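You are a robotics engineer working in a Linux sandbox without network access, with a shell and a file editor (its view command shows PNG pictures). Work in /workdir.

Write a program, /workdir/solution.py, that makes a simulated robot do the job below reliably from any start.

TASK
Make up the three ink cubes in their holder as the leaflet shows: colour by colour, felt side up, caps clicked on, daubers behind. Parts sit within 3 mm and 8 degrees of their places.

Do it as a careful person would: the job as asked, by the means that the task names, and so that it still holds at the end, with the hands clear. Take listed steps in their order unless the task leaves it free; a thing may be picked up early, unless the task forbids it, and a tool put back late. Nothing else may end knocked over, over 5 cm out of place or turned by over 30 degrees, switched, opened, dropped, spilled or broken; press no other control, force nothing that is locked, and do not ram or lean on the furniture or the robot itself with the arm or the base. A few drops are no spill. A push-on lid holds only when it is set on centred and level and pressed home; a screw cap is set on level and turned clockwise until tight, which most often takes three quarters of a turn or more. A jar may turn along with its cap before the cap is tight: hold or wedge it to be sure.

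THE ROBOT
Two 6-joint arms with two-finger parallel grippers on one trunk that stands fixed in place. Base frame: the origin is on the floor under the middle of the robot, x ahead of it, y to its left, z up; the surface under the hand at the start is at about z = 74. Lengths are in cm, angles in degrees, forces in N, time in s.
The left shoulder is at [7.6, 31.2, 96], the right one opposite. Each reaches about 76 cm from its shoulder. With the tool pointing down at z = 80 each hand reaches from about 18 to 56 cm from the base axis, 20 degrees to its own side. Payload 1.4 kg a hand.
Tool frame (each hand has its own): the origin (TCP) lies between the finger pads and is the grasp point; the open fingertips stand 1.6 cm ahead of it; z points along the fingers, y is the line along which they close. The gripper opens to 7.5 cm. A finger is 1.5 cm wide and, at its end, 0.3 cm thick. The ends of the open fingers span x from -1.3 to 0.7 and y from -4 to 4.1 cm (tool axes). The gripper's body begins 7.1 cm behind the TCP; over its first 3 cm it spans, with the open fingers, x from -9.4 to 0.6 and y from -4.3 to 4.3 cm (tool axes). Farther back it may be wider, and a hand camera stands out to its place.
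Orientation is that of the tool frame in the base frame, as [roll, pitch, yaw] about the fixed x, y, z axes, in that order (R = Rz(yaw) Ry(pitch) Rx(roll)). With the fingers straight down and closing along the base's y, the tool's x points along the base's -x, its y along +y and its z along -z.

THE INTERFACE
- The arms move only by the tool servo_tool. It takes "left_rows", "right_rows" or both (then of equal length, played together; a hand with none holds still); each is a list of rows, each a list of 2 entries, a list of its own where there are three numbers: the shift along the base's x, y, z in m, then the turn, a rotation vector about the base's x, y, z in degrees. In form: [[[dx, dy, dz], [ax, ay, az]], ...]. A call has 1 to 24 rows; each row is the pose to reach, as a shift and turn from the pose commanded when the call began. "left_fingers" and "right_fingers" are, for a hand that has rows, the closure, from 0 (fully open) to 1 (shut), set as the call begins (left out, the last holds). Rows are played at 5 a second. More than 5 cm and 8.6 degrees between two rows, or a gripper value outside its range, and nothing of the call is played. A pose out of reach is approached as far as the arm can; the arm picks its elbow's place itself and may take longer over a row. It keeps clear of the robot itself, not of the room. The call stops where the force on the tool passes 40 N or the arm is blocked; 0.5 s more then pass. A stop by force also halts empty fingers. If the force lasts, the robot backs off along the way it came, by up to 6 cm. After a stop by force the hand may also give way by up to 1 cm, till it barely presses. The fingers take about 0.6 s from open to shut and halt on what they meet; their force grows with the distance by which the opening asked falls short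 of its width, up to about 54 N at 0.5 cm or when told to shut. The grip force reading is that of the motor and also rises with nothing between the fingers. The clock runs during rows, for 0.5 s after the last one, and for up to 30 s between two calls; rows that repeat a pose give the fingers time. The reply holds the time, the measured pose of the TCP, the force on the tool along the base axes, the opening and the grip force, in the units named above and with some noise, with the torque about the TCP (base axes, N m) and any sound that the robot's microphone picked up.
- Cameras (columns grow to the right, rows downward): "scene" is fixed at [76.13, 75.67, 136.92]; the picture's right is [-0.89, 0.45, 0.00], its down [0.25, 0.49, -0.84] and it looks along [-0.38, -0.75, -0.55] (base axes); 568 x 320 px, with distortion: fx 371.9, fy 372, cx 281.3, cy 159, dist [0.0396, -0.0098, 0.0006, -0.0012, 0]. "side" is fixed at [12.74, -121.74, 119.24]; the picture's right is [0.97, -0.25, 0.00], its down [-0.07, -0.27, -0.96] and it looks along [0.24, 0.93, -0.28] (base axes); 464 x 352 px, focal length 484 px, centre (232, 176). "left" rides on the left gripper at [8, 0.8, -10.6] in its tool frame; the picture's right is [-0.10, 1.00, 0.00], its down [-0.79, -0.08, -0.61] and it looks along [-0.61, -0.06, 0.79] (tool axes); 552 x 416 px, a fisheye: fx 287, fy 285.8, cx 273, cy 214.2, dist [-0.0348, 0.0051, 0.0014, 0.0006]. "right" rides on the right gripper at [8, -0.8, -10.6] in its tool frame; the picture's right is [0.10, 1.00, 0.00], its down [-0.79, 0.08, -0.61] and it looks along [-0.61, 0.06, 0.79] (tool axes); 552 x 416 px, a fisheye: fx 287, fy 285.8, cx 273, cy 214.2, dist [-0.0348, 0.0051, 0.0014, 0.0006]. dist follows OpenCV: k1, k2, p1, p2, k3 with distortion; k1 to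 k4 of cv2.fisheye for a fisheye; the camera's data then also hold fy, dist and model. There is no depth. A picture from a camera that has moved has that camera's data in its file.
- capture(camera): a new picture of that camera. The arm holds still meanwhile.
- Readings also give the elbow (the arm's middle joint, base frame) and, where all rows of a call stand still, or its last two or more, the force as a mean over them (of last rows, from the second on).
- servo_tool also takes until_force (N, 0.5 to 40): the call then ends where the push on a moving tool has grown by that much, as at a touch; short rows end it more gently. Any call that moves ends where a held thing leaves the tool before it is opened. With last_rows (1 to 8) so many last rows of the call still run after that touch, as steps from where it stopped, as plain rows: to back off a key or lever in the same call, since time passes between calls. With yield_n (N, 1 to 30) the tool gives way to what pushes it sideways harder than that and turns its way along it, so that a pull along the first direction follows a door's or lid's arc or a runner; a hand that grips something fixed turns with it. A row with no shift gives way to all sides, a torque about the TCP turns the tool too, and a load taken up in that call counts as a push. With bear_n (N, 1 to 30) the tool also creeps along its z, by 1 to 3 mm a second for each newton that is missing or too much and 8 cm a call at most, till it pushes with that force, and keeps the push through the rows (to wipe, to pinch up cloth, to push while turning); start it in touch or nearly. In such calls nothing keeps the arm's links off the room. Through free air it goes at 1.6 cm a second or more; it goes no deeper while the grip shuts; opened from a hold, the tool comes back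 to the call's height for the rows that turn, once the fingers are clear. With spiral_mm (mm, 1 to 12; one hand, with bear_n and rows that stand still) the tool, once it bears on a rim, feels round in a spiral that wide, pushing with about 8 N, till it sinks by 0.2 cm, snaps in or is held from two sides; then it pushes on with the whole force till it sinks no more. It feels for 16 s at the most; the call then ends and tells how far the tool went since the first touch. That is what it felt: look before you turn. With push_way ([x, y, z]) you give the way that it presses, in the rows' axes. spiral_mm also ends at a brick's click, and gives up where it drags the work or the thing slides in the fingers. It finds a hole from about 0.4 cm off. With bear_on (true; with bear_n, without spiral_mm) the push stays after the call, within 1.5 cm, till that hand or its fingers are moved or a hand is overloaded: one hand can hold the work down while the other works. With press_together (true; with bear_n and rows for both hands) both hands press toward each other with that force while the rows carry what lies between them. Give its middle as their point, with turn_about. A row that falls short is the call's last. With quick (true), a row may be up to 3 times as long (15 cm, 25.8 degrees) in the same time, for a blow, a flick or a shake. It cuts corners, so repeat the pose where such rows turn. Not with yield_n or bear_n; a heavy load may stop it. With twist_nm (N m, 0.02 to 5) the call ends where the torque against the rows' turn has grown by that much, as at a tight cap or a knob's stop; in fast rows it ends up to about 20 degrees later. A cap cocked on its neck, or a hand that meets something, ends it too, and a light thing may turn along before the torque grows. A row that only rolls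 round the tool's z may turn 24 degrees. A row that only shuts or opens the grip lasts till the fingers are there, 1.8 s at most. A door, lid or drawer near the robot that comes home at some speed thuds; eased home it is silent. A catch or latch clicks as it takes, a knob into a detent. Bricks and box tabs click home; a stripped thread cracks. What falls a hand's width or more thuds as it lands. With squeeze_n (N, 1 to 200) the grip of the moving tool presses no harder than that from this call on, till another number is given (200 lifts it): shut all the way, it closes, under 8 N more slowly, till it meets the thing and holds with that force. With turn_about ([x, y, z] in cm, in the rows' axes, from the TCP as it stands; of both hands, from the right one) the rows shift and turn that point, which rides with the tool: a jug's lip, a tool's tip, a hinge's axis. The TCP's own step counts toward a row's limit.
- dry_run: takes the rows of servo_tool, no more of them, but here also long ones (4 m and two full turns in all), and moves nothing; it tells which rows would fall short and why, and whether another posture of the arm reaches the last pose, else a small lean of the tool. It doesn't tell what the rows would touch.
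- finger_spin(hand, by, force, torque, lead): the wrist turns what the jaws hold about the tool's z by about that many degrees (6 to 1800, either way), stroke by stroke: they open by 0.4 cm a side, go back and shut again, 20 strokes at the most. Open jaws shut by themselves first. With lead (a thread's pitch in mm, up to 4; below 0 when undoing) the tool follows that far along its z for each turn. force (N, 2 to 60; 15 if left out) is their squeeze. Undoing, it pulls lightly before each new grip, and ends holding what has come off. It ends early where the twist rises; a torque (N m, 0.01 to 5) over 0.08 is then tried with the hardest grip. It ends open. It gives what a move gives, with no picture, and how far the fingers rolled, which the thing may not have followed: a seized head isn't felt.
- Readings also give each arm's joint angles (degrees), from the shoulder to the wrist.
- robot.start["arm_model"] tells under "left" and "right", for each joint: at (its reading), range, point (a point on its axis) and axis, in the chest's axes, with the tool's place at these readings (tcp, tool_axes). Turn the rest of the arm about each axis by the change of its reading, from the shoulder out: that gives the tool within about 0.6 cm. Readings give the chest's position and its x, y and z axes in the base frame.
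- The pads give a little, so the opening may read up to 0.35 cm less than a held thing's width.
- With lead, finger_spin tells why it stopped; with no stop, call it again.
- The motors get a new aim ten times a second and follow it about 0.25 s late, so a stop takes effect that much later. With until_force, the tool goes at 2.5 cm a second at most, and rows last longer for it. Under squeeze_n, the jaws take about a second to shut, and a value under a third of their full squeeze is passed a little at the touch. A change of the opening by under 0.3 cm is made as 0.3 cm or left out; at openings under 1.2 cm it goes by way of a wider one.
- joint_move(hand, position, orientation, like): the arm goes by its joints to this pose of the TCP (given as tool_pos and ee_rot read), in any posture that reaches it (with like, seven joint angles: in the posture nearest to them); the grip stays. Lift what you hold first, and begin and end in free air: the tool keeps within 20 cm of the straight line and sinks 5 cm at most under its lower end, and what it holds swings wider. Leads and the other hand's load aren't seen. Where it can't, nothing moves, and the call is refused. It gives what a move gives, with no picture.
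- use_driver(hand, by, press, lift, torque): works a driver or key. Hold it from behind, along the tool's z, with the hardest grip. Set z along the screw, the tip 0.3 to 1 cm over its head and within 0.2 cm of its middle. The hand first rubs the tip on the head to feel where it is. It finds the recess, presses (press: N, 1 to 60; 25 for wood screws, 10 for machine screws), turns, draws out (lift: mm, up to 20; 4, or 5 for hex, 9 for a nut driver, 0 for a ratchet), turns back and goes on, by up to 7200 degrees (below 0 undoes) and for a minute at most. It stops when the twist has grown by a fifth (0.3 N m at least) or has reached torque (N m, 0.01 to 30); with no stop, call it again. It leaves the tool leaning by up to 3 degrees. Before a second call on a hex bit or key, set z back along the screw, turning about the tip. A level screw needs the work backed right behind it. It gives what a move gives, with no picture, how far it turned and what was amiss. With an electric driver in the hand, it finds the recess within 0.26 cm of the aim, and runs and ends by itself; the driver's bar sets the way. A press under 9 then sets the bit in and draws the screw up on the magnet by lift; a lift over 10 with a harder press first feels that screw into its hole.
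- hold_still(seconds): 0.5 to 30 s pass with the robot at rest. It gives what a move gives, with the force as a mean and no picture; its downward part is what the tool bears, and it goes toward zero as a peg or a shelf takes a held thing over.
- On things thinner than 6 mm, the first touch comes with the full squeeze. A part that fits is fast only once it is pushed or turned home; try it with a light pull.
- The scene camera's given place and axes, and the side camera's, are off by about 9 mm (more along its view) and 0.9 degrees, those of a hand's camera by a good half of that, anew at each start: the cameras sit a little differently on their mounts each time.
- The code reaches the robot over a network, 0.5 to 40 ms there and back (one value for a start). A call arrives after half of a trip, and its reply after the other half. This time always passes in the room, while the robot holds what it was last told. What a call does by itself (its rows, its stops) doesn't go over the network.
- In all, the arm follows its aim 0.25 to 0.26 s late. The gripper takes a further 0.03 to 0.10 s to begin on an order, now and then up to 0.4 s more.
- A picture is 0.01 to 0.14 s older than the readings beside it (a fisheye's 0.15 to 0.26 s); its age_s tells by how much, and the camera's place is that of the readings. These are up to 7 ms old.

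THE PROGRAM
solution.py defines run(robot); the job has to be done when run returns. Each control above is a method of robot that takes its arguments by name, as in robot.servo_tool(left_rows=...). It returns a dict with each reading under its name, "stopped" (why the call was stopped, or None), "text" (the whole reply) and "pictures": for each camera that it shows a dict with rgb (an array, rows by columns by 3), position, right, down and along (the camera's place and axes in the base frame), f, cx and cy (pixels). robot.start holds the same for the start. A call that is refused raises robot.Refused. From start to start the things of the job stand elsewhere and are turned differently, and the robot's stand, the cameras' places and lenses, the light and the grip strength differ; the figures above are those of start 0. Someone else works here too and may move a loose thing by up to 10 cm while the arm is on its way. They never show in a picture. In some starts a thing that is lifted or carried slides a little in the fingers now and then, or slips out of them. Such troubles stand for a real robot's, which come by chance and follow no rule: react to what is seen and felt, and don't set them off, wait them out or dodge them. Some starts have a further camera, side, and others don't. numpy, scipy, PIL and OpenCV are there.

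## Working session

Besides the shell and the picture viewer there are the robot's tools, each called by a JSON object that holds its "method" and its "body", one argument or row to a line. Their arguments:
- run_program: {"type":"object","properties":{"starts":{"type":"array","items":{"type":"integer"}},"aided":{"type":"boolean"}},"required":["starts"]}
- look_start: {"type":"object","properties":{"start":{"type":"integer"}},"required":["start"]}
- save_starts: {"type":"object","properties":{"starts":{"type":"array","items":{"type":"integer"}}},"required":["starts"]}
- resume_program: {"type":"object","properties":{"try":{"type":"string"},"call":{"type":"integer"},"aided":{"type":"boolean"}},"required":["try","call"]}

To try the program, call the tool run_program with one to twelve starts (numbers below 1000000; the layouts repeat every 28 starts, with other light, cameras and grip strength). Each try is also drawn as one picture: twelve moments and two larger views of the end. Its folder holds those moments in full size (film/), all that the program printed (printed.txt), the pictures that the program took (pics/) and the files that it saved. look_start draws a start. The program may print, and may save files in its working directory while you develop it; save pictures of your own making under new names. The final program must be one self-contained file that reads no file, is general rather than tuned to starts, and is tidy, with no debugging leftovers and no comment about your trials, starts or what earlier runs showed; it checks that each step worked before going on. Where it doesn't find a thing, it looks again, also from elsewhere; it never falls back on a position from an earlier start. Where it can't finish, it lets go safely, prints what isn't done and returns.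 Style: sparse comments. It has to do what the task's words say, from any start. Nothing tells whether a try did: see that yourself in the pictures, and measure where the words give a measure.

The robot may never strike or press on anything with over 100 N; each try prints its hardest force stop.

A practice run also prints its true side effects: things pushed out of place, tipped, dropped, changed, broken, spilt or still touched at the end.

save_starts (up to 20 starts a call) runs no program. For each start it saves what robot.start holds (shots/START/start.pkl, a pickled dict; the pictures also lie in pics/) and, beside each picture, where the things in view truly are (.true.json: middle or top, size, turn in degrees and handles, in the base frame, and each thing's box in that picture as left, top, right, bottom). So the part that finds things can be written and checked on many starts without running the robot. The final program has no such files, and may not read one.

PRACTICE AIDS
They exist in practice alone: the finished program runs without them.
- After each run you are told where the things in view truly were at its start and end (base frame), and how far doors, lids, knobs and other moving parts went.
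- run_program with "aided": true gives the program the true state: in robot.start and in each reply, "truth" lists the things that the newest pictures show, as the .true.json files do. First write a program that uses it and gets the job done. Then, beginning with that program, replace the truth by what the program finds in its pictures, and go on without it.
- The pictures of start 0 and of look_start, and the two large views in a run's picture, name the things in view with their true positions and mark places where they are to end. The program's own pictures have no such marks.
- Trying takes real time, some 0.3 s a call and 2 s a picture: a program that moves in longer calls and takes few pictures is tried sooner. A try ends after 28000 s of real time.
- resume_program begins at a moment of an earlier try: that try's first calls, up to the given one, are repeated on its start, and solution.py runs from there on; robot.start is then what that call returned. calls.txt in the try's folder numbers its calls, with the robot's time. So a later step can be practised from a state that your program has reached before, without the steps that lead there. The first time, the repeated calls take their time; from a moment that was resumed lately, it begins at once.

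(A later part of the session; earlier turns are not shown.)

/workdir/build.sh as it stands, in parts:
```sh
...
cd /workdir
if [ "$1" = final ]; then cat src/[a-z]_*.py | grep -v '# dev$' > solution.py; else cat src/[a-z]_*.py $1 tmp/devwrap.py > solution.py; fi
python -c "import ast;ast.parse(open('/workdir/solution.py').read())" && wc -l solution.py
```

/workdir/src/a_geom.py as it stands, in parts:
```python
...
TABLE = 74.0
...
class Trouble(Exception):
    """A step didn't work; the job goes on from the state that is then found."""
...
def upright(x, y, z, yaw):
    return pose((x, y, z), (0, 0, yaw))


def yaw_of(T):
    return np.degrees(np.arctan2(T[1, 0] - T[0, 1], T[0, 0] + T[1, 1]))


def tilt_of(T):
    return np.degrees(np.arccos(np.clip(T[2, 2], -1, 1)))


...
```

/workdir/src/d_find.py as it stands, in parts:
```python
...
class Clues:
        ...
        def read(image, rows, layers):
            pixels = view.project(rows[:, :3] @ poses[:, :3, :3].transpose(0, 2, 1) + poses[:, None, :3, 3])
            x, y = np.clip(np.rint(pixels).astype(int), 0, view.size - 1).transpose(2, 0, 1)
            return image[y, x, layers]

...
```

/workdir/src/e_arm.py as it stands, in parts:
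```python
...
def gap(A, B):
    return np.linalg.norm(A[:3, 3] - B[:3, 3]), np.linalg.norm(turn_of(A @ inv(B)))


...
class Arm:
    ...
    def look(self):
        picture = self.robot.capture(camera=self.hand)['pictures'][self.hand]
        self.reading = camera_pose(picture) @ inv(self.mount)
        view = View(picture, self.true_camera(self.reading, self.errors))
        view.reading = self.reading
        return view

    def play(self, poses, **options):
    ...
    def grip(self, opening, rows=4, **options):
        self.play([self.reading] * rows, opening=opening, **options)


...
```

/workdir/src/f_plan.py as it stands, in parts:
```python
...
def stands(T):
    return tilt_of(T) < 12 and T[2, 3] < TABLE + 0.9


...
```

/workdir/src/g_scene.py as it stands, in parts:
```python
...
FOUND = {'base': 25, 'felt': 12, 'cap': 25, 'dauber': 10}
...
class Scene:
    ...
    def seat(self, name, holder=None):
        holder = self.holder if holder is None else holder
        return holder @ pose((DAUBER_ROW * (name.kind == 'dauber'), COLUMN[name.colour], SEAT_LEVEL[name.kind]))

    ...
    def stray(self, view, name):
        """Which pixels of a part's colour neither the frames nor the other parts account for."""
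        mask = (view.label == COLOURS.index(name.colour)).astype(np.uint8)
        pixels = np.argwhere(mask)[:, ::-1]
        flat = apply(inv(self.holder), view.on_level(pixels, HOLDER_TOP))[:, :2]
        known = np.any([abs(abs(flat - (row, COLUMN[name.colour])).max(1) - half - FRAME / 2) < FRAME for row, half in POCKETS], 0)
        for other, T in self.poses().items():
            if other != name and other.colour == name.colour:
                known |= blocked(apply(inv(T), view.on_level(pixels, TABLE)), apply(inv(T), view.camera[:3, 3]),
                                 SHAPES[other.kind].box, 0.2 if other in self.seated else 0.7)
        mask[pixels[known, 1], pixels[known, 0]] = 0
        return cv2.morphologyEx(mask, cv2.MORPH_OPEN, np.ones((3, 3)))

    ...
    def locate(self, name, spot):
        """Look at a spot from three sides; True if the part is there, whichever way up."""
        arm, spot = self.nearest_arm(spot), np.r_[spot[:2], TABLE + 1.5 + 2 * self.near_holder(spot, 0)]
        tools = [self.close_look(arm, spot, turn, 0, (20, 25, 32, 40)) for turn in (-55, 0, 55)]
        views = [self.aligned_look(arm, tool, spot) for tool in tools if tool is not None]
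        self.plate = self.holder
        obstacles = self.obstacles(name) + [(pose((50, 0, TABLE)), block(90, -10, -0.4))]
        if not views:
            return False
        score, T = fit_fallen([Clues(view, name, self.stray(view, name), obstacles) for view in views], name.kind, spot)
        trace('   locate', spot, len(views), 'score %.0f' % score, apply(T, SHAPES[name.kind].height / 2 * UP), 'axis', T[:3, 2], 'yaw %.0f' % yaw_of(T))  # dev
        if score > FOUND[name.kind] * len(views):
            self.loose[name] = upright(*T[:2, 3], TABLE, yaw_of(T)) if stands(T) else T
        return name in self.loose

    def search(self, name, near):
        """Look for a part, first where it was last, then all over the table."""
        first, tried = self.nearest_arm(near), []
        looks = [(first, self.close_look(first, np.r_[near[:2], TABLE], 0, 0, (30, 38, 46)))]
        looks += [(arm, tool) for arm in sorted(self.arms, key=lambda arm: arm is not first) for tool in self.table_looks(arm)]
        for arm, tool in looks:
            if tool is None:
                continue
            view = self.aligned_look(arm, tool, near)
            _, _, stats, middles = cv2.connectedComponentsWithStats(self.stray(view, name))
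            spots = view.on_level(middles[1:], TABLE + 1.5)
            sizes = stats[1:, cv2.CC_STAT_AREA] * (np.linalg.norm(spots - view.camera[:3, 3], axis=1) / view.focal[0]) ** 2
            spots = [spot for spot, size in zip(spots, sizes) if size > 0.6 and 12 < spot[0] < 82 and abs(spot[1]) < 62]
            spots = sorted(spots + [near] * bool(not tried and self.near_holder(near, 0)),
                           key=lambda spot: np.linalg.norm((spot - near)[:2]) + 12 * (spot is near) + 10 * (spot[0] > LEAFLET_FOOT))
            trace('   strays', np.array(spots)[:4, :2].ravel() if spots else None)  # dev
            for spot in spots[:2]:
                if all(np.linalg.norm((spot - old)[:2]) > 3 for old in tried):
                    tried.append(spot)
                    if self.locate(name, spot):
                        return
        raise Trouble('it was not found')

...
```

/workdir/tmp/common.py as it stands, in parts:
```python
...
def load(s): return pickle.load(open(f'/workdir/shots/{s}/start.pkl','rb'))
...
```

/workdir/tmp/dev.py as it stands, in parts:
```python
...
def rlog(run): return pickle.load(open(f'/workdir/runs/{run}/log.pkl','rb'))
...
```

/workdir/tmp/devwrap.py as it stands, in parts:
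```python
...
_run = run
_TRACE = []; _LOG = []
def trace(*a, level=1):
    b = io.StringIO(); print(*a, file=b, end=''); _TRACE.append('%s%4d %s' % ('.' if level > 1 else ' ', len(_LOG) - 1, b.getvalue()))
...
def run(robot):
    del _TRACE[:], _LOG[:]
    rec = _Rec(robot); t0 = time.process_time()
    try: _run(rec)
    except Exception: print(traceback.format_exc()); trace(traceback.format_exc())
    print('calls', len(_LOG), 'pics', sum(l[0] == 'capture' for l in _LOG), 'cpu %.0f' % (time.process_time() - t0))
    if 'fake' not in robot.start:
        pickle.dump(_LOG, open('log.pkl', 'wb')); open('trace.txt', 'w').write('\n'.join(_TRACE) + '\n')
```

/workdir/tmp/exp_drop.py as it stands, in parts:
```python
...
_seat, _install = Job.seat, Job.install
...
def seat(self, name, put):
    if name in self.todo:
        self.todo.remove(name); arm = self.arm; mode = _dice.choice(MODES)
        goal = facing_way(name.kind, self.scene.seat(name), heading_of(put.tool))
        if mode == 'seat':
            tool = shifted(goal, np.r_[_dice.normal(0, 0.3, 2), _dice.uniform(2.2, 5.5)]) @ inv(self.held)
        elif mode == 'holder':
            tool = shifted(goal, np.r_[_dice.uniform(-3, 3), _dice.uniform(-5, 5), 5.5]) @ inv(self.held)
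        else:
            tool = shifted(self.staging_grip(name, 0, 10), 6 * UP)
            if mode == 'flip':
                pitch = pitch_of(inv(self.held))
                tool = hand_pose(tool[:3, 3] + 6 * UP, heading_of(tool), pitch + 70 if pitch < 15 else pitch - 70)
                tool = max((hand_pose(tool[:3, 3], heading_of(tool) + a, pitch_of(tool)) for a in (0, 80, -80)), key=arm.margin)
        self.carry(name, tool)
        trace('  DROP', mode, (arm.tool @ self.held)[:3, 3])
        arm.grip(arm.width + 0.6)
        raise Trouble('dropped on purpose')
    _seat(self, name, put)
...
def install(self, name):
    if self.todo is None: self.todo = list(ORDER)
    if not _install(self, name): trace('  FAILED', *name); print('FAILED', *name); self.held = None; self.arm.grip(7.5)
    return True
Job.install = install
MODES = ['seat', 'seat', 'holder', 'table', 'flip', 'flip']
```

View /workdir/tmp/a.png

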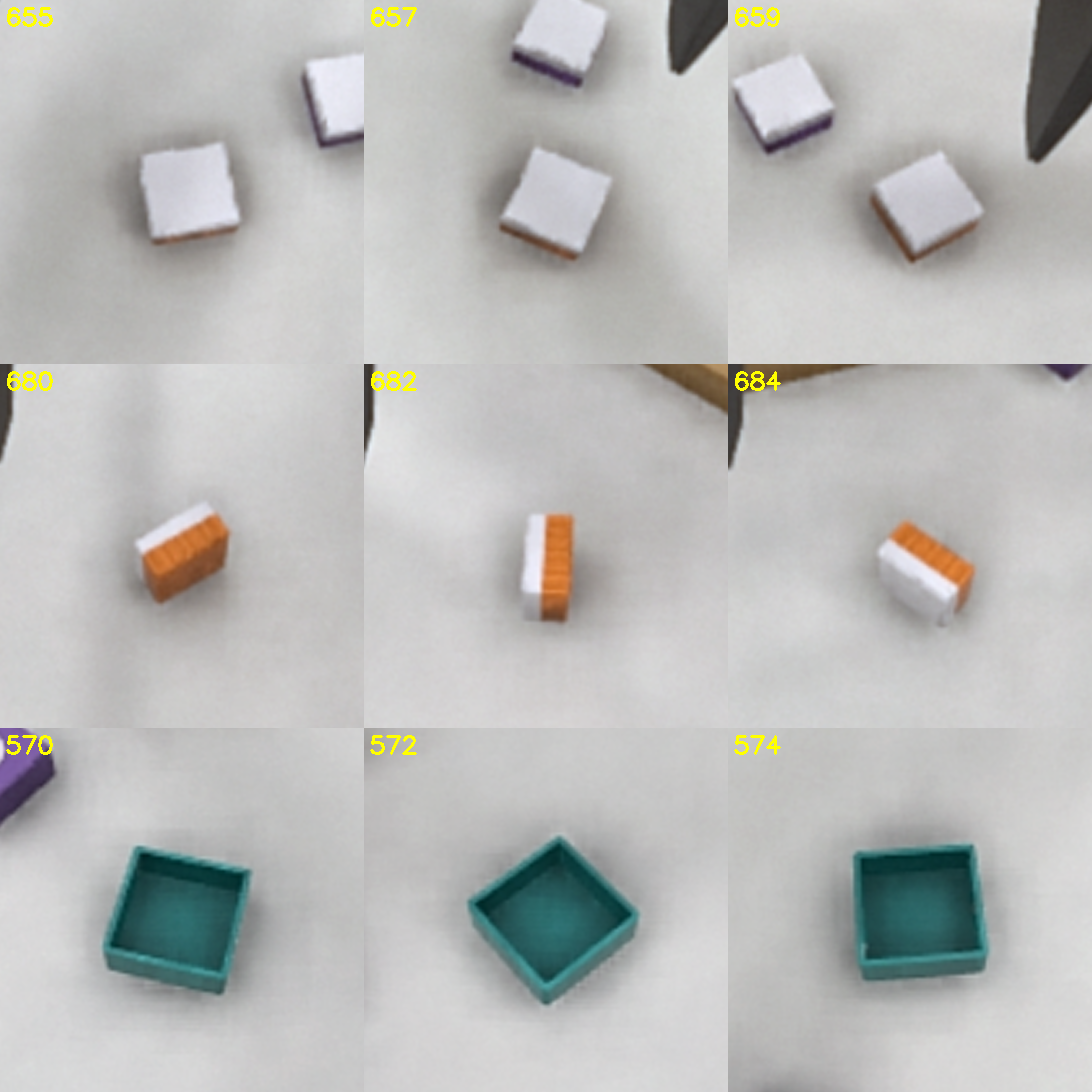

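```bash
cd /workdir && python - <<'E'
p='src/g_scene.py'; s=open(p).read()
s=s.replace("        if not views:\n            return False\n","        if len(views) < 2:\n            return False\n        _DUMP.append((name, spot, [(v.index, v.camera) for v in views], self.holder, dict(self.loose), set(self.seated)))  # dev\n")
s=s.replace("""        if score > FOUND[name.kind] * len(views):
            self.loose[name] = upright(*T[:2, 3], TABLE, yaw_of(T)) if stands(T) else T
        return name in self.loose
""","""        if score < FOUND[name.kind] * len(views):
            return False
        if gap(T, self.seat(name))[0] < 0.5 and tilt_of(T) < 12:
            self.seated.add(name)
        else:
            self.loose[name] = upright(*T[:2, 3], TABLE, yaw_of(T)) if stands(T) else T
        return True
""")
s=s.replace("return cv2.morphologyEx(mask, cv2.MORPH_OPEN, np.ones((3, 3)))","return mask & (cv2.boxFilter(mask, -1, (3, 3), normalize=False) > 4)")
s=s.replace("size > 0.6 and","size > 0.25 and")
open(p,'w').write(s)
p='src/e_arm.py'; s=open(p).read()
s=s.replace("        view.reading = self.reading\n","        view.reading = self.reading\n        view.index = len(_LOG) - 1  # dev\n")
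open(p,'w').write(s)
p='tmp/devwrap.py'; s=open(p).read()
s=s.replace("_TRACE = []; _LOG = []","_TRACE = []; _LOG = []; _DUMP = []").replace("del _TRACE[:], _LOG[:]","del _TRACE[:], _LOG[:], _DUMP[:]")
s=s.replace("pickle.dump(_LOG, open('log.pkl', 'wb'));","pickle.dump(_LOG, open('log.pkl', 'wb')); pickle.dump([(tuple(d[0]), *d[1:4], {tuple(k): v for k, v in d[4].items()}, {tuple(k) for k in d[5]}) for d in _DUMP], open('dump.pkl', 'wb'));")
open(p,'w').write(s)
p='tmp/exp_drop.py'; s=open(p).read()
s=s.replace("MODES = ['seat', 'seat', 'holder', 'table', 'flip', 'flip']","MODES = ['seat', 'seat', 'holder', 'holder', 'holder', 'table']")
s=s.replace("        raise Trouble('dropped on purpose')","        self.last_place, self.held = (arm.tool @ self.held)[:3, 3], None\n        return")
s=s.replace("""    if not _install(self, name): trace('  FAILED', *name); print('FAILED', *name); self.held = None; self.arm.grip(7.5)
    return True""","""    if not _install(self, name): trace('  FAILED', *name); print('FAILED', *name); self.held = None; self.arm.grip(7.5); self.todo.extend([])
    return True
import builtins
def print(*a, **k):
    if 'file' in k or 'FAILED' in a or 'calls' in a or 'Traceback' in str(a[0]): builtins.print(*a, **k)""")
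open(p,'w').write(s)
E
./build.sh tmp/exp_drop.py; cat tmp/dev.py tmp/common.py; du -sh runs; df -h /workdir | tail -1
```

```text
1741 solution.py
import glob,sys,pickle,json
_src=''.join(open(f).read() for f in sorted(glob.glob('/workdir/src/[a-z]_*.py')))
exec(compile(_src,'sol','exec'))
def trace(*a,level=1): pass
np.set_printoptions(precision=2,suppress=True,linewidth=170)
from common import load,truth
def campose(p):
    T=np.eye(4); u,_,v=np.linalg.svd(np.array([p['right'],p['down'],p['along']]).T); T[:3,:3]=u@v; T[:3,3]=p['position']; return T
def tkey(n):
    w=n.split(); return Name(w[0],{'base':'base','insert':'felt','cap':'cap','dauber':'dauber'}.get(w[-1]))
def tpose(t): return upright(t['centre'][0],t['centre'][1],t['foot_top_z'][0],t['yaw'])
def showlab(v):
    return np.array([[0,160,160],[160,60,200],[255,110,0],[150,120,60],[255,255,255],[40,40,40],[128,128,128]],np.uint8)[v.label]
def disp(v): return (np.clip(v.light**(1/2.2)*.85,0,1)*255).astype(np.uint8)
def crop_fit(v,T,measure,half=60,z=3,span=1.5,centre=(0,0,1)):
    pts,tg,n,w,_=measure(T,span); px=v.project(apply(T,pts)); c=np.rint(v.project(apply(T,[centre]))[0])
    M=np.array([[-z,0,(c[0]+half)*z],[0,-z,(c[1]+half)*z]],float); im=cv2.warpAffine(disp(v),M,(2*half*z,2*half*z),flags=cv2.INTER_CUBIC)
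    for p,t,ww in zip(px,tg,w):
        cv2.circle(im,tuple(np.rint((M[:,:2]@p+M[:,2])*16).astype(int)),16,(0,255,0) if ww>0 and np.linalg.norm(p-t)<.45*span else (255,0,0) if ww>0 else (0,0,255),-1,cv2.LINE_AA,4)
    return im
def tile(ims,cols,out):
    H=max(i.shape[0] for i in ims); W=max(i.shape[1] for i in ims); ims=[cv2.copyMakeBorder(i,0,H-i.shape[0],0,W-i.shape[1],0) for i in ims]
    while len(ims)%cols: ims.append(ims[0]*0)
    cv2.imwrite(out,np.vstack([np.hstack(ims[i:i+cols]) for i in range(0,len(ims),cols)])[:,:,::-1])
def rlog(run): return pickle.load(open(f'/workdir/runs/{run}/log.pkl','rb'))
def rpose(r,h):
    T=pose(r[h+'_tool_pos']); T[:3,:3]=Rotation.from_euler('xyz',r[h+'_ee_rot'],degrees=True).as_matrix(); return T
def moves(L):
    cmd={h:rpose(L[0][2],h) for h in SIDE}; prev=L[0][2]
    for i,(n,k,r) in enumerate(L):
        if n!='servo_tool': continue
        for h in SIDE:
            if h+'_rows' in k:
                d,a=k[h+'_rows'][-1]; c0=cmd[h]; c=pose(turn=a)@c0; c[:3,3]=c0[:3,3]+np.array(d)*100; cmd[h]=c
                if r['stopped'] or 'bear_n' in k: cmd[h]=rpose(r,h)
                yield i,h,k,c0,c,prev,r
        prev=r
def fits(run): return pickle.load(open(f'/workdir/runs/{run}/fits.pkl','rb'))
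def fview(L,f): return View(L[f['i']][2]['pictures'][f['hand']],f['camera'])
import pickle,json,glob,numpy as np,cv2
from scipy.spatial.transform import Rotation as Rot
np.set_printoptions(precision=2,suppress=True,linewidth=170)
def load(s): return pickle.load(open(f'/workdir/shots/{s}/start.pkl','rb'))
def truth(s):
    th={}
    for f in glob.glob(f'/workdir/shots/{s}/pics/*.true.json'):
        for t in json.load(open(f))['things']: th[t['name']]=t
    return th
class Cam:
    def __init__(s,pic):
        s.p=np.array(pic['position'],float); R=np.array([pic['right'],pic['down'],pic['along']]).T
        u,_,v=np.linalg.svd(R); s.R=u@v
        s.f=np.array([pic['f'],pic.get('fy',pic['f'])]); s.c=np.array([pic['cx'],pic['cy']]); s.model=pic.get('model'); s.k=np.array(pic.get('dist',[0]*5),float); s.rgb=pic.get('rgb')
    def proj(s,P):
        X=(np.asarray(P,float)-s.p)@s.R
        return s.projc(X)
    def projc(s,X):
        if s.model=='fisheye':
            r=np.hypot(X[...,0],X[...,1])+1e-12; t=np.arctan2(r,X[...,2]); t2=t*t; k=s.k
            d=t*(1+t2*(k[0]+t2*(k[1]+t2*(k[2]+t2*k[3]))))
            return X[...,:2]*(d/r)[...,None]*s.f+s.c
        x,y=X[...,0]/X[...,2],X[...,1]/X[...,2]; r2=x*x+y*y; k=s.k; g=1+r2*(k[0]+r2*(k[1]+r2*k[4]))
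        return np.stack([x*g+2*k[2]*x*y+k[3]*(r2+2*x*x),y*g+k[2]*(r2+2*y*y)+2*k[3]*x*y],-1)*s.f+s.c
def rect(cam,z,x0,x1,y0,y1,res=20):
    xs=np.arange(x1,x0,-1/res); ys=np.arange(y1,y0,-1/res)
    X,Y=np.meshgrid(xs,ys,indexing='ij'); uv=cam.proj(np.stack([X,Y,X*0+z],-1)).astype(np.float32)
    return cv2.remap(cam.rgb,uv[...,0],uv[...,1],cv2.INTER_CUBIC)
5.2G	runs
/dev/vda        252G  6.8G   75G   9% /
```

{"method": "run_program", "body": {
  "starts": [2,10,13,16],
  "aided": true
}}

```text
start 2: the program ran to its end; ended at 2800 s after 1430 calls; force stops 0; side effects: none; picture: runs/026_start2/film.png
truly, at the start (base frame, cm): orange cube base middle [25.6, -12.3, 75.0], turned 101.0 degrees; orange felt insert middle [47.4, -43.8, 74.7], turned -120.0 degrees; orange ink dauber middle [60.6, 10.1, 76.4], turned -79.0 degrees; purple cube base middle [54.4, 11.9, 75.0], turned 31.0 degrees; purple felt insert middle [60.5, -1.7, 74.7], turned 106.0 degrees; purple ink dauber middle [58.5, -25.6, 76.4], turned 132.0 degrees; teal cube base middle [29.7, -0.6, 75.0], turned 53.0 degrees; teal felt insert middle [49.0, -25.2, 74.7], turned -71.0 degrees; teal ink dauber middle [57.2, -8.9, 76.4], turned 8.0 degrees; orange cube cap middle [37.2, 8.0, 74.8], turned 117.0 degrees; purple cube cap middle [36.3, -19.3, 74.8], turned 90.0 degrees; teal cube cap middle [58.9, 20.5, 74.8], turned -69.0 degrees
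truly, at the end (base frame, cm): orange cube base middle [46.8, 2.5, 76.4], turned -180.0 degrees; orange felt insert middle [50.0, 27.8, 74.7], turned -93.0 degrees; orange ink dauber middle [53.7, -1.6, 78.4], turned -63.0 degrees; purple cube base middle [46.8, -5.0, 76.3], turned -90.0 degrees; purple felt insert middle [46.8, -4.9, 77.4], turned -180.0 degrees; purple ink dauber middle [52.6, -5.1, 77.7], turned 112.0 degrees; teal cube base middle [46.8, -12.5, 76.4], turned 0.0 degrees; teal felt insert middle [41.2, -23.0, 74.7], turned -31.0 degrees; teal ink dauber middle [52.5, -12.6, 77.7], turned 23.0 degrees; orange cube cap middle [46.8, 2.5, 77.7], turned -89.0 degrees; purple cube cap middle [46.8, -5.0, 77.7], turned 90.0 degrees; teal cube cap middle [46.8, -12.5, 77.7], turned 90.0 degrees
FAILED teal felt
FAILED orange felt
FAILED orange dauber
calls 1431 pics 306 cpu 130

start 10: the program ran to its end; ended at 3324 s after 1750 calls; force stops 0; side effects: none; picture: runs/026_start10/film.png
truly, at the start (base frame, cm): orange cube base middle [55.8, -41.8, 75.0], turned -126.0 degrees; orange felt insert middle [68.4, -30.0, 74.7], turned 72.0 degrees; orange ink dauber middle [40.6, 24.6, 76.4], turned -119.0 degrees; purple cube base middle [42.0, 15.8, 75.0], turned 154.0 degrees; purple felt insert middle [59.2, -5.6, 74.7], turned 128.0 degrees; purple ink dauber middle [43.1, -27.1, 76.4], turned -125.0 degrees; teal cube base middle [37.7, 32.7, 75.0], turned 32.0 degrees; teal felt insert middle [59.4, 1.5, 74.7], turned 92.0 degrees; teal ink dauber middle [55.0, -19.4, 76.4], turned 180.0 degrees; orange cube cap middle [58.9, 19.7, 74.8], turned -87.0 degrees; purple cube cap middle [38.8, -10.6, 74.8], turned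 -49.0 degrees; teal cube cap middle [68.4, 26.3, 74.8], turned -120.0 degrees
truly, at the end (base frame, cm): orange cube base middle [46.8, 7.5, 76.3], turned -90.0 degrees; orange felt insert middle [46.8, 7.5, 77.4], turned 180.0 degrees; orange ink dauber middle [52.6, 7.5, 77.7], turned -94.0 degrees; purple cube base middle [30.5, -0.4, 75.1], turned 39.0 degrees; purple felt insert middle [52.1, 37.7, 74.7], turned 10.0 degrees; purple ink dauber middle [52.6, 0.0, 77.7], turned -37.0 degrees; teal cube base middle [46.7, -7.5, 76.4], turned 0.0 degrees; teal felt insert middle [52.7, -37.9, 74.7], turned 173.0 degrees; teal ink dauber middle [52.5, -7.6, 77.7], turned -133.0 degrees; orange cube cap middle [46.8, 7.5, 77.7], turned 90.0 degrees; purple cube cap middle [46.1, 0.4, 76.8], turned -90.0 degrees; teal cube cap middle [46.7, -7.5, 77.7], turned 180.0 degrees
FAILED purple base
FAILED teal felt
FAILED purple felt
FAILED purple cap
calls 1751 pics 349 cpu 140

start 13: the program ran to its end; ended at 2994 s after 1582 calls; force stops 0; side effects: none; picture: runs/026_start13/film.png
truly, at the start (base frame, cm): orange cube base middle [36.2, -21.5, 75.0], turned -35.0 degrees; orange felt insert middle [58.6, -46.5, 74.7], turned 1.0 degrees; orange ink dauber middle [64.7, 2.1, 76.4], turned -127.0 degrees; purple cube base middle [57.9, 2.3, 75.0], turned -126.0 degrees; purple felt insert middle [62.9, -7.1, 74.7], turned -44.0 degrees; purple ink dauber middle [39.4, -28.9, 76.4], turned 66.0 degrees; teal cube base middle [40.3, 22.0, 75.0], turned 22.0 degrees; teal felt insert middle [48.0, -45.1, 74.7], turned -144.0 degrees; teal ink dauber middle [48.6, -37.5, 76.4], turned -77.0 degrees; orange cube cap middle [51.0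, 18.3, 74.8], turned -54.0 degrees; purple cube cap middle [40.7, -34.3, 74.8], turned -92.0 degrees; teal cube cap middle [50.3, 2.3, 74.8], turned -108.0 degrees
truly, at the end (base frame, cm): orange cube base middle [46.7, -7.5, 76.3], turned 90.0 degrees; orange felt insert middle [46.7, -7.5, 77.4], turned -90.0 degrees; orange ink dauber middle [52.6, -7.5, 77.7], turned 2.0 degrees; purple cube base middle [30.5, 7.3, 75.1], turned 63.0 degrees; purple felt insert middle [47.0, -15.0, 76.0], turned 89.0 degrees; purple ink dauber middle [49.6, -13.6, 77.8], turned 81.0 degrees; teal cube base middle [46.8, -22.5, 76.3], turned -90.0 degrees; teal felt insert middle [46.8, -22.5, 77.4], turned -90.0 degrees; teal ink dauber middle [52.6, -22.5, 77.7], turned 99.0 degrees; orange cube cap middle [46.7, -7.5, 77.7], turned -90.0 degrees; purple cube cap middle [46.7, -15.0, 76.2], turned -90.0 degrees; teal cube cap middle [46.8, -22.5, 77.7], turned -90.0 degrees
FAILED purple base
FAILED purple cap
FAILED purple dauber
calls 1583 pics 308 cpu 130

start 16: the program ran to its end; ended at 2588 s after 1307 calls; force stops 0; side effects: none; picture: runs/026_start16/film.png
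truly, at the start (base frame, cm): orange cube base middle [59.9, -56.0, 75.0], turned -134.0 degrees; orange felt insert middle [50.1, -37.3, 74.7], turned -73.0 degrees; orange ink dauber middle [58.8, 1.9, 76.4], turned -97.0 degrees; purple cube base middle [34.9, -4.0, 75.0], turned 12.0 degrees; purple felt insert middle [62.0, -12.0, 74.7], turned -13.0 degrees; purple ink dauber middle [44.6, -39.8, 76.4], turned -13.0 degrees; teal cube base middle [36.2, 10.4, 75.0], turned -156.0 degrees; teal felt insert middle [58.7, -20.0, 74.7], turned -71.0 degrees; teal ink dauber middle [65.1, -21.2, 76.4], turned -103.0 degrees; orange cube cap middle [51.5, 15.5, 74.8], turned -112.0 degrees; purple cube cap middle [37.7, -31.4, 74.8], turned -104.0 degrees; teal cube cap middle [62.1, 12.0, 74.8], turned -51.0 degrees
truly, at the end (base frame, cm): orange cube base middle [46.8, -7.5, 76.3], turned 90.0 degrees; orange felt insert middle [46.8, -7.5, 77.4], turned 90.0 degrees; orange ink dauber middle [52.6, -7.5, 77.7], turned -157.0 degrees; purple cube base middle [46.7, -15.0, 76.3], turned -90.0 degrees; purple felt insert middle [46.7, -15.0, 77.4], turned 0.0 degrees; purple ink dauber middle [52.6, -15.1, 77.7], turned -138.0 degrees; teal cube base middle [46.7, -22.5, 76.3], turned 90.0 degrees; teal felt insert middle [46.8, -22.5, 77.4], turned -90.0 degrees; teal ink dauber middle [68.2, -26.8, 75.1], turned 146.0 degrees; orange cube cap middle [46.8, -7.5, 77.7], turned 180.0 degrees; purple cube cap middle [46.7, -15.0, 77.7], turned -90.0 degrees; teal cube cap middle [46.7, -22.5, 77.7], turned 90.0 degrees
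FAILED teal dauber
calls 1308 pics 279 cpu 115
```

```bash
cd /workdir/tmp && cat > ds.py <<'E'
# ds.py RUN... : add the locate calls of runs to ds.pkl
from dev import *
import os
KEY={'base':'cube base','felt':'felt insert','cap':'cube cap','dauber':'ink dauber'}
D=pickle.load(open('ds.pkl','rb')) if os.path.exists('ds.pkl') else []
for run in sys.argv[1:]:
    L=rlog(run)
    for name,spot,views,holder,loose,seated in pickle.load(open(f'../runs/{run}/dump.pkl','rb')):
        tr=None
        for i in [v[0] for v in views][::-1]+list(range(views[0][0]-1,views[0][0]-8,-1)):
            tr=next((t for t in L[i][2].get('truth',[]) if t['name']==name[0]+' '+KEY[name[1]]),None)
            if tr: break
        pics=[({k:v for k,v in list(L[i][2]['pictures'].values())[0].items()},cam) for i,cam in views]
        D.append(dict(run=run,i=views[-1][0],name=name,spot=spot,pics=pics,holder=holder,loose=loose,seated=seated,truth=tr))
pickle.dump(D,open('ds.pkl','wb'))
for k,d in enumerate(D):
    t=d['truth']
    print(k,d['run'][4:],d['i'],*d['name'],len(d['pics']),np.round(d['spot'],1),*((t['centre'],t['tilt'],'MISS'*int(np.linalg.norm((np.array(t['centre'])-d['spot'])[:2])>5)) if t else ('?',)),end=' | ' if k%2==0 else '\n')
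E
python ds.py 026_start2 026_start10 026_start13 026_start16 | sed 's/start//g; s/ \+/ /g' | cut -c1-200; python -c "
import pickle;D=pickle.load(open('ds.pkl','rb'));print(D[0]['truth'])"
```

```text
0 2 92 teal base 3 [ 44. -12.9 77.5] [45.1, -13.0, 77.1] 0 | 1 2 118 teal base 3 [ 43.3 -34. 75.5] [43.6, -33.6, 75.1] 0 
2 2 133 teal base 3 [ 38.3 -30.4 75.5] [38.4, -30.1, 75.1] 0 | 3 2 187 purple base 3 [48.2 -4.9 77.5] [48.9, -4.5, 77.1] 0 
4 2 214 purple base 3 [ 52.4 -35.8 75.5] [52.0, -35.5, 76.0] 90 | 5 2 240 purple base 3 [32.5 -2.3 75.5] [32.4, -1.9, 75.1] 0 
6 2 295 orange base 3 [49.5 -1.3 77.5] [48.3, -1.0, 77.1] 0 | 7 2 324 orange base 3 [30.1 0.3 75.5] [30.2, 0.4, 75.1] 0 
8 2 379 teal felt 3 [ 46.2 -16.3 77.5] [41.2, -23.0, 74.7] 180 MISS | 9 2 399 teal felt 3 [ 46.4 -13. 77.5] [41.2, -23.0, 74.7] 180 MISS
10 2 406 teal felt 3 [ 78.5 -29.1 75.5] [41.2, -23.0, 74.7] 180 MISS | 11 2 416 teal felt 3 [ 77.6 -26.2 75.5] [41.2, -23.0, 74.7] 180 MISS
12 2 466 purple felt 3 [ 46.2 -32.2 75.5] [46.4, -31.8, 74.7] 0 | 13 2 490 purple felt 3 [ 48.1 -33.9 75.5] [48.4, -33.6, 74.7] 0 
14 2 514 purple felt 3 [ 48. -34.1 75.5] [48.2, -33.8, 74.7] 0 | 15 2 540 purple felt 3 [ 47.8 -34. 75.5] [48.0, -33.6, 74.7] 0 
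16 2 565 purple felt 3 [ 45.9 -26. 75.5] [46.0, -25.8, 74.7] 0 | 17 2 622 orange felt 3 [52.9 -1.7 77.5] [51.7, -2.0, 76.7] 0 
18 2 647 orange felt 3 [29.9 -0.4 75.5] [29.9, -0.1, 74.7] 0 | 19 2 674 orange felt 3 [30.1 0.1 75.5] [30.1, 0.2, 74.7] 0 
20 2 700 orange felt 3 [30.3 -4.4 75.5] [30.4, -4.1, 74.7] 0 | 21 2 725 orange felt 3 [30.3 -0.1 75.5] [30.2, 0.2, 74.7] 0 
22 2 756 orange felt 3 [30.1 -4.1 75.5] [30.1, -3.9, 74.7] 0 | 23 2 785 orange felt 3 [49.8 28.2 75.5] [50.0, 27.8, 74.7] 0 
24 2 841 teal cap 3 [47.9 -7.3 77.5] [46.6, -8.0, 77.9] 140 | 25 2 873 teal cap 3 [34.3 -0.9 75.5] [33.9, -0.3, 76.0] 90 
26 2 900 teal cap 3 [ 52.7 -35.4 75.5] [52.3, -35.2, 76.0] 90 | 27 2 927 teal cap 3 [ 52.4 -38.2 75.5] [53.0, -38.0, 74.8] 0 
28 2 996 purple cap 3 [ 49.3 -36.1 75.5] [49.9, -35.8, 74.8] 0 | 29 2 1069 orange cap 3 [48.7 -1.3 77.5] [46.8, 1.4, 77.9] 10 
30 2 1100 orange cap 3 [30.1 -4.5 75.5] [30.2, -4.1, 74.8] 0 | 31 2 1170 teal dauber 3 [ 59.8 -12.7 75.5] [57.6, -12.2, 75.1] 88 
32 2 1196 teal dauber 3 [ 48.8 -40.4 75.5] [48.5, -41.8, 75.1] 88 | 33 2 1225 teal dauber 3 [31.5 7.5 75.5] [30.4, 8.6, 76.4] 0 
34 2 1274 purple dauber 3 [55.8 -7.6 75.5] [53.5, -6.3, 77.0] 84 | 35 2 1303 purple dauber 3 [33.5 2.4 75.5] [32.0, 1.4, 75.1] 88 
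36 2 1336 purple dauber 3 [31.1 1.3 75.5] [30.2, 0.2, 76.4] 0 | 37 2 1395 orange dauber 3 [52.9 -4.9 77.5] [53.7, -1.6, 78.4] 0 
38 2 1408 orange dauber 3 [57. 0.2 75.5] [53.7, -1.6, 78.4] 0 | 39 2 1426 orange dauber 3 [52.3 1. 77.5] [53.7, -1.6, 78.4] 0 
40 10 88 teal base 3 [47.1 -7. 77.5] [46.9, -6.8, 77.0] 8 | 41 10 116 teal base 3 [30. 0. 75.5] [30.0, 0.0, 75.1] 0 
42 10 174 purple base 3 [47.1 0.1 77.5] [45.8, -1.2, 77.1] 0 | 43 10 202 purple base 3 [52.5 35.5 75.5] [52.0, 35.3, 76.0] 90 
44 10 229 purple base 3 [53.4 30.1 75.5] [53.6, 29.9, 75.1] 0 | 45 10 255 purple base 3 [51.9 33.7 75.5] [52.1, 33.5, 75.1] 0 
46 10 283 purple base 3 [30. -0.2 75.5] [30.1, -0.1, 75.1] 0 | 47 10 312 purple base 3 [52.4 37.6 75.5] [52.0, 37.2, 76.0] 90 
48 10 342 purple base 3 [30.4 -0.4 75.5] [30.5, -0.4, 75.1] 0 | 49 10 367 orange base 3 [31.6 7.8 75.5] [31.6, 7.6, 75.1] 0 
50 10 441 teal felt 3 [ 49.7 -37.6 75.5] [49.8, -37.2, 75.4] 90 | 51 10 467 teal felt 3 [ 51.7 -37.8 75.5] [51.9, -37.5, 74.7] 0 
52 10 492 teal felt 3 [ 52. -38.3 75.5] [52.1, -38.0, 74.7] 0 | 53 10 516 teal felt 3 [ 51.7 -38.2 75.5] [51.8, -37.9, 74.7] 0 
54 10 541 teal felt 3 [ 52.4 -38.2 75.5] [52.6, -38.0, 74.7] 0 | 55 10 569 teal felt 3 [ 52. -38.5 75.5] [52.1, -38.2, 74.7] 0 
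56 10 612 purple felt 3 [50.6 -2.8 77.5] [49.5, -3.1, 76.7] 0 | 57 10 638 purple felt 3 [34.3 10.3 75.5] [34.2, 10.1, 74.7] 0 
58 10 663 purple felt 3 [51.7 28.3 75.5] [51.9, 27.9, 74.7] 0 | 59 10 688 purple felt 3 [47.9 42. 75.5] [48.1, 41.7, 74.7] 0 
60 10 713 purple felt 3 [48. 42.2 75.5] [48.2, 41.8, 74.7] 0 | 61 10 738 purple felt 3 [50.2 34. 75.5] [50.4, 33.8, 74.7] 0 
62 10 762 purple felt 3 [51.8 38. 75.5] [52.1, 37.7, 74.7] 0 | 63 10 817 orange felt 3 [46.5 7.3 77.5] [46.7, 7.5, 77.8] 16 
64 10 841 orange felt 3 [41.9 40.1 75.5] [42.1, 39.8, 74.7] 0 | 65 10 919 teal cap 3 [48.6 1.6 77.5] [47.7, 1.4, 76.8] 180 
66 10 948 teal cap 3 [34.4 9.6 75.5] [33.8, 9.9, 76.0] 90 | 67 10 977 teal cap 3 [ 47.8 -35.7 75.5] [48.0, -35.4, 74.8] 0 
68 10 1040 purple cap 3 [47. -0.2 77.5] [46.2, -0.2, 76.8] 0 | 69 10 1070 purple cap 3 [49.5 26.4 75.5] [49.8, 26.0, 74.8] 0 
70 10 1287 orange cap 3 [48.9 9.9 77.5] [47.2, 9.4, 77.8] 35 | 71 10 1314 orange cap 3 [52.4 22. 75.5] [52.6, 21.9, 74.8] 0 
72 10 1374 teal dauber 3 [ 39.6 -23.5 75.5] [37.7, -23.8, 75.1] 88 | 73 10 1400 teal dauber 3 [ 51.2 -20.3 75.5] [51.5, -22.1, 75.1] 88 
74 10 1431 teal dauber 3 [ 51.6 -34.1 75.5] [51.8, -31.9, 75.1] 88 | 75 10 1459 teal dauber 3 [ 53.2 -21.6 75.5] [51.8, -21.9, 76.4] 0 
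76 10 1521 purple dauber 3 [51. 1.3 77.5] [51.3, 0.1, 77.0] 84 | 77 10 1548 purple dauber 3 [43.3 40.3 75.5] [42.1, 39.7, 76.4] 0 
78 10 1607 orange dauber 3 [53.7 -0.6 77.5] [57.7, 2.6, 75.1] 88 MISS | 79 10 1620 orange dauber 3 [59.2 1.1 75.5] [57.7, 2.6, 75.1] 88 
80 10 1646 orange dauber 3 [49.9 29.2 75.5] [50.0, 27.1, 75.1] 88 | 81 10 1663 orange dauber 3 [49.9 29.1 75.5] [50.0, 27.1, 75.1] 88 
82 10 1691 orange dauber 3 [51.5 27.2 75.5] [50.3, 27.2, 76.4] 0 | 83 13 98 teal base 3 [ 47. -26.2 77.5] [46.3, -24.9, 77.1] 0 
84 13 129 teal base 3 [29.6 -0.5 75.5] [29.7, -0.3, 75.1] 0 | 85 13 159 teal base 3 [34.7 -3.7 75.5] [34.3, -4.0, 76.0] 90 
86 13 184 teal base 3 [30.4 5.3 75.5] [30.5, 5.6, 75.1] 0 | 87 13 273 purple base 3 [ 47.9 -13.5 77.5] [48.5, -11.6, 77.1] 0 
88 13 300 purple base 3 [34.1 5.2 75.5] [33.7, 5.8, 76.0] 90 | 89 13 317 purple base 3 [38.3 1.8 75.5] [38.3, 1.9, 75.0] 180 
90 13 343 purple base 3 [33. 1.1 75.5] [32.7, 1.7, 76.0] 90 | 91 13 373 purple base 3 [28.9 6. 75.5] [29.0, 6.2, 75.1] 0 
92 13 402 purple base 3 [34. 5.8 75.5] [33.5, 6.4, 76.0] 90 | 93 13 455 orange base 3 [47.1 -7.6 77.5] [46.8, -7.8, 76.7] 12 
94 13 485 orange base 3 [34.1 2.1 75.5] [34.3, 2.3, 75.1] 0 | 95 13 517 orange base 3 [34.6 -3.9 75.5] [34.1, -4.2, 76.0] 90 
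96 13 542 orange base 3 [33.8 -8.2 75.5] [33.9, -7.9, 75.1] 0 | 97 13 604 teal felt 3 [ 47. -22.6 77.5] [46.8, -22.6, 77.4] 0 
98 13 664 purple felt 3 [ 47.9 -18.6 77.5] [47.1, -18.0, 76.7] 0 | 99 13 690 purple felt 3 [34.1 -4.2 75.5] [34.2, -4.0, 74.7] 0 
100 13 723 purple felt 3 [34.4 -4.6 75.5] [34.5, -4.4, 74.7] 0 | 101 13 748 purple felt 3 [33.9 -4.2 75.5] [33.9, -4.0, 74.7] 0 
102 13 774 purple felt 3 [34. -3.9 75.5] [34.1, -3.7, 74.7] 0 | 103 13 836 orange felt 3 [ 47.2 -12. 77.5] [46.4, -12.3, 76.7] 0 
104 13 861 orange felt 3 [33.9 -4.1 75.5] [33.9, -3.9, 74.7] 0 | 105 13 923 teal cap 3 [ 43.8 -22.5 77.5] [44.9, -22.2, 77.8] 35 
106 13 946 teal cap 3 [34.2 -4.6 75.5] [34.4, -4.3, 74.8] 0 | 107 13 1011 purple cap 3 [ 45.8 -15.8 77.5] [53.8, -16.8, 76.8] 180 MISS
108 13 1018 purple cap 3 [ 55.2 -17.9 75.5] [53.8, -16.8, 76.8] 180 | 109 13 1046 purple cap 3 [ 40.6 -44. 75.5] [40.4, -43.7, 76.0] 90 
110 13 1071 purple cap 3 [ 40.5 -43.9 75.5] [40.3, -43.5, 76.0] 90 | 111 13 1099 purple cap 3 [ 40.5 -44. 75.5] [40.3, -43.7, 76.0] 90 
112 13 1125 purple cap 3 [34.9 -3.4 75.5] [35.0, -3.1, 74.8] 0 | 113 13 1353 teal dauber 3 [ 60.9 -23.6 75.5] [62.7, -23.7, 75.1] 88 
114 13 1379 teal dauber 3 [ 50.5 -45.4 75.5] [51.4, -43.4, 75.1] 88 | 115 13 1405 teal dauber 3 [ 51.9 -44.5 75.5] [50.8, -43.9, 76.4] 0 
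116 13 1463 purple dauber 3 [ 49.9 -11.5 77.5] [49.6, -13.6, 77.8] 67 | 117 13 1526 orange dauber 3 [ 52.7 -10.4 77.5] [52.1, -8.9, 77.0] 84 
118 13 1553 orange dauber 3 [ 45.6 -38. 75.5] [44.5, -37.7, 76.4] 0 | 119 16 91 teal base 3 [30.2 7.4 75.5] [29.7, 8.0, 76.0] 90 
120 16 116 teal base 3 [34.9 5.2 75.5] [35.0, 5.1, 75.1] 0 | 121 16 166 purple base 3 [32.7 1.2 75.5] [33.0, 1.3, 75.1] 0 
122 16 220 orange base 3 [ 46.5 -10.8 77.5] [45.9, -9.3, 77.1] 0 | 123 16 248 orange base 3 [34.3 5.4 75.5] [33.9, 5.9, 76.0] 90 
124 16 275 orange base 3 [30.1 -0.2 75.5] ? | 125 16 303 orange base 3 [39. 3.4 75.5] [38.4, 3.8, 76.0] 90 
126 16 331 orange base 3 [30.6 -0.8 75.5] [30.6, -0.7, 75.1] 0 | 127 16 364 orange base 3 [30.1 -0.2 75.5] [30.1, -0.1, 75.1] 0 
128 16 415 teal felt 3 [ 46.2 -22.9 77.5] [45.1, -22.5, 78.2] 5 | 129 16 442 teal felt 3 [29.7 1.7 75.5] [29.8, 1.8, 74.7] 0 
130 16 494 purple felt 3 [ 47.1 -15.3 77.5] [35.4, -8.9, 75.4] 90 MISS | 131 16 514 purple felt 3 [ 47. -15.1 77.5] [35.4, -8.9, 75.4] 90 MISS
132 16 521 purple felt 3 [36. -8.4 75.5] [35.4, -8.9, 75.4] 90 | 133 16 551 purple felt 3 [29.8 -0.4 75.5] [29.8, -0.4, 74.7] 0 
134 16 583 purple felt 3 [29.9 -0.1 75.5] [29.9, 0.0, 74.7] 0 | 135 16 640 orange felt 3 [ 49.4 -11. 77.5] [48.1, -10.7, 77.3] 31 
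136 16 664 orange felt 3 [29.7 -0.2 75.5] [29.6, -0.1, 74.7] 0 | 137 16 691 orange felt 3 [30. 0. 75.5] [29.9, 0.2, 74.7] 0 
138 16 715 orange felt 3 [33.9 2. 75.5] [34.0, 2.0, 74.7] 0 | 139 16 806 teal cap 3 [ 48.9 -18.3 77.5] [47.5, -19.0, 77.8] 35 
140 16 834 teal cap 3 [29.6 0.1 75.5] [29.9, 0.0, 74.8] 0 | 141 16 905 purple cap 3 [24.8 2.8 75.5] [24.8, 2.9, 74.8] 180 
142 16 930 purple cap 3 [38.7 3.3 75.5] [38.1, 3.7, 76.0] 90 | 143 16 958 purple cap 3 [30.4 -0.7 75.5] [30.5, -0.5, 74.8] 0 
144 16 1030 orange cap 3 [49.1 -4.9 77.5] [46.8, -6.7, 78.3] 22 | 145 16 1050 orange cap 3 [49. -4.9 77.5] [46.8, -6.6, 78.3] 23 
146 16 1075 orange cap 3 [29.8 -0.3 75.5] [29.9, 0.0, 74.8] 0 | 147 16 1142 teal dauber 3 [ 52. -22.9 77.5] [68.2, -26.8, 75.1] 88 MISS
148 16 1162 teal dauber 3 [ 48.6 -24. 77.5] [68.2, -26.8, 75.1] 88 MISS | 149 16 1192 purple dauber 3 [ 53.3 -17.9 77.5] [52.3, -16.3, 77.0] 84 
150 16 1223 purple dauber 3 [30.7 -1.6 75.5] [29.9, -0.2, 76.4] 0 | 
{'name': 'teal cube base', 'centre': [45.1, -13.0, 77.1], 'size': [4.0, 4.0, 2.1], 'yaw': 3.0, 'tilt': 0, 'foot_top_z': [76.0, 78.1]}
```

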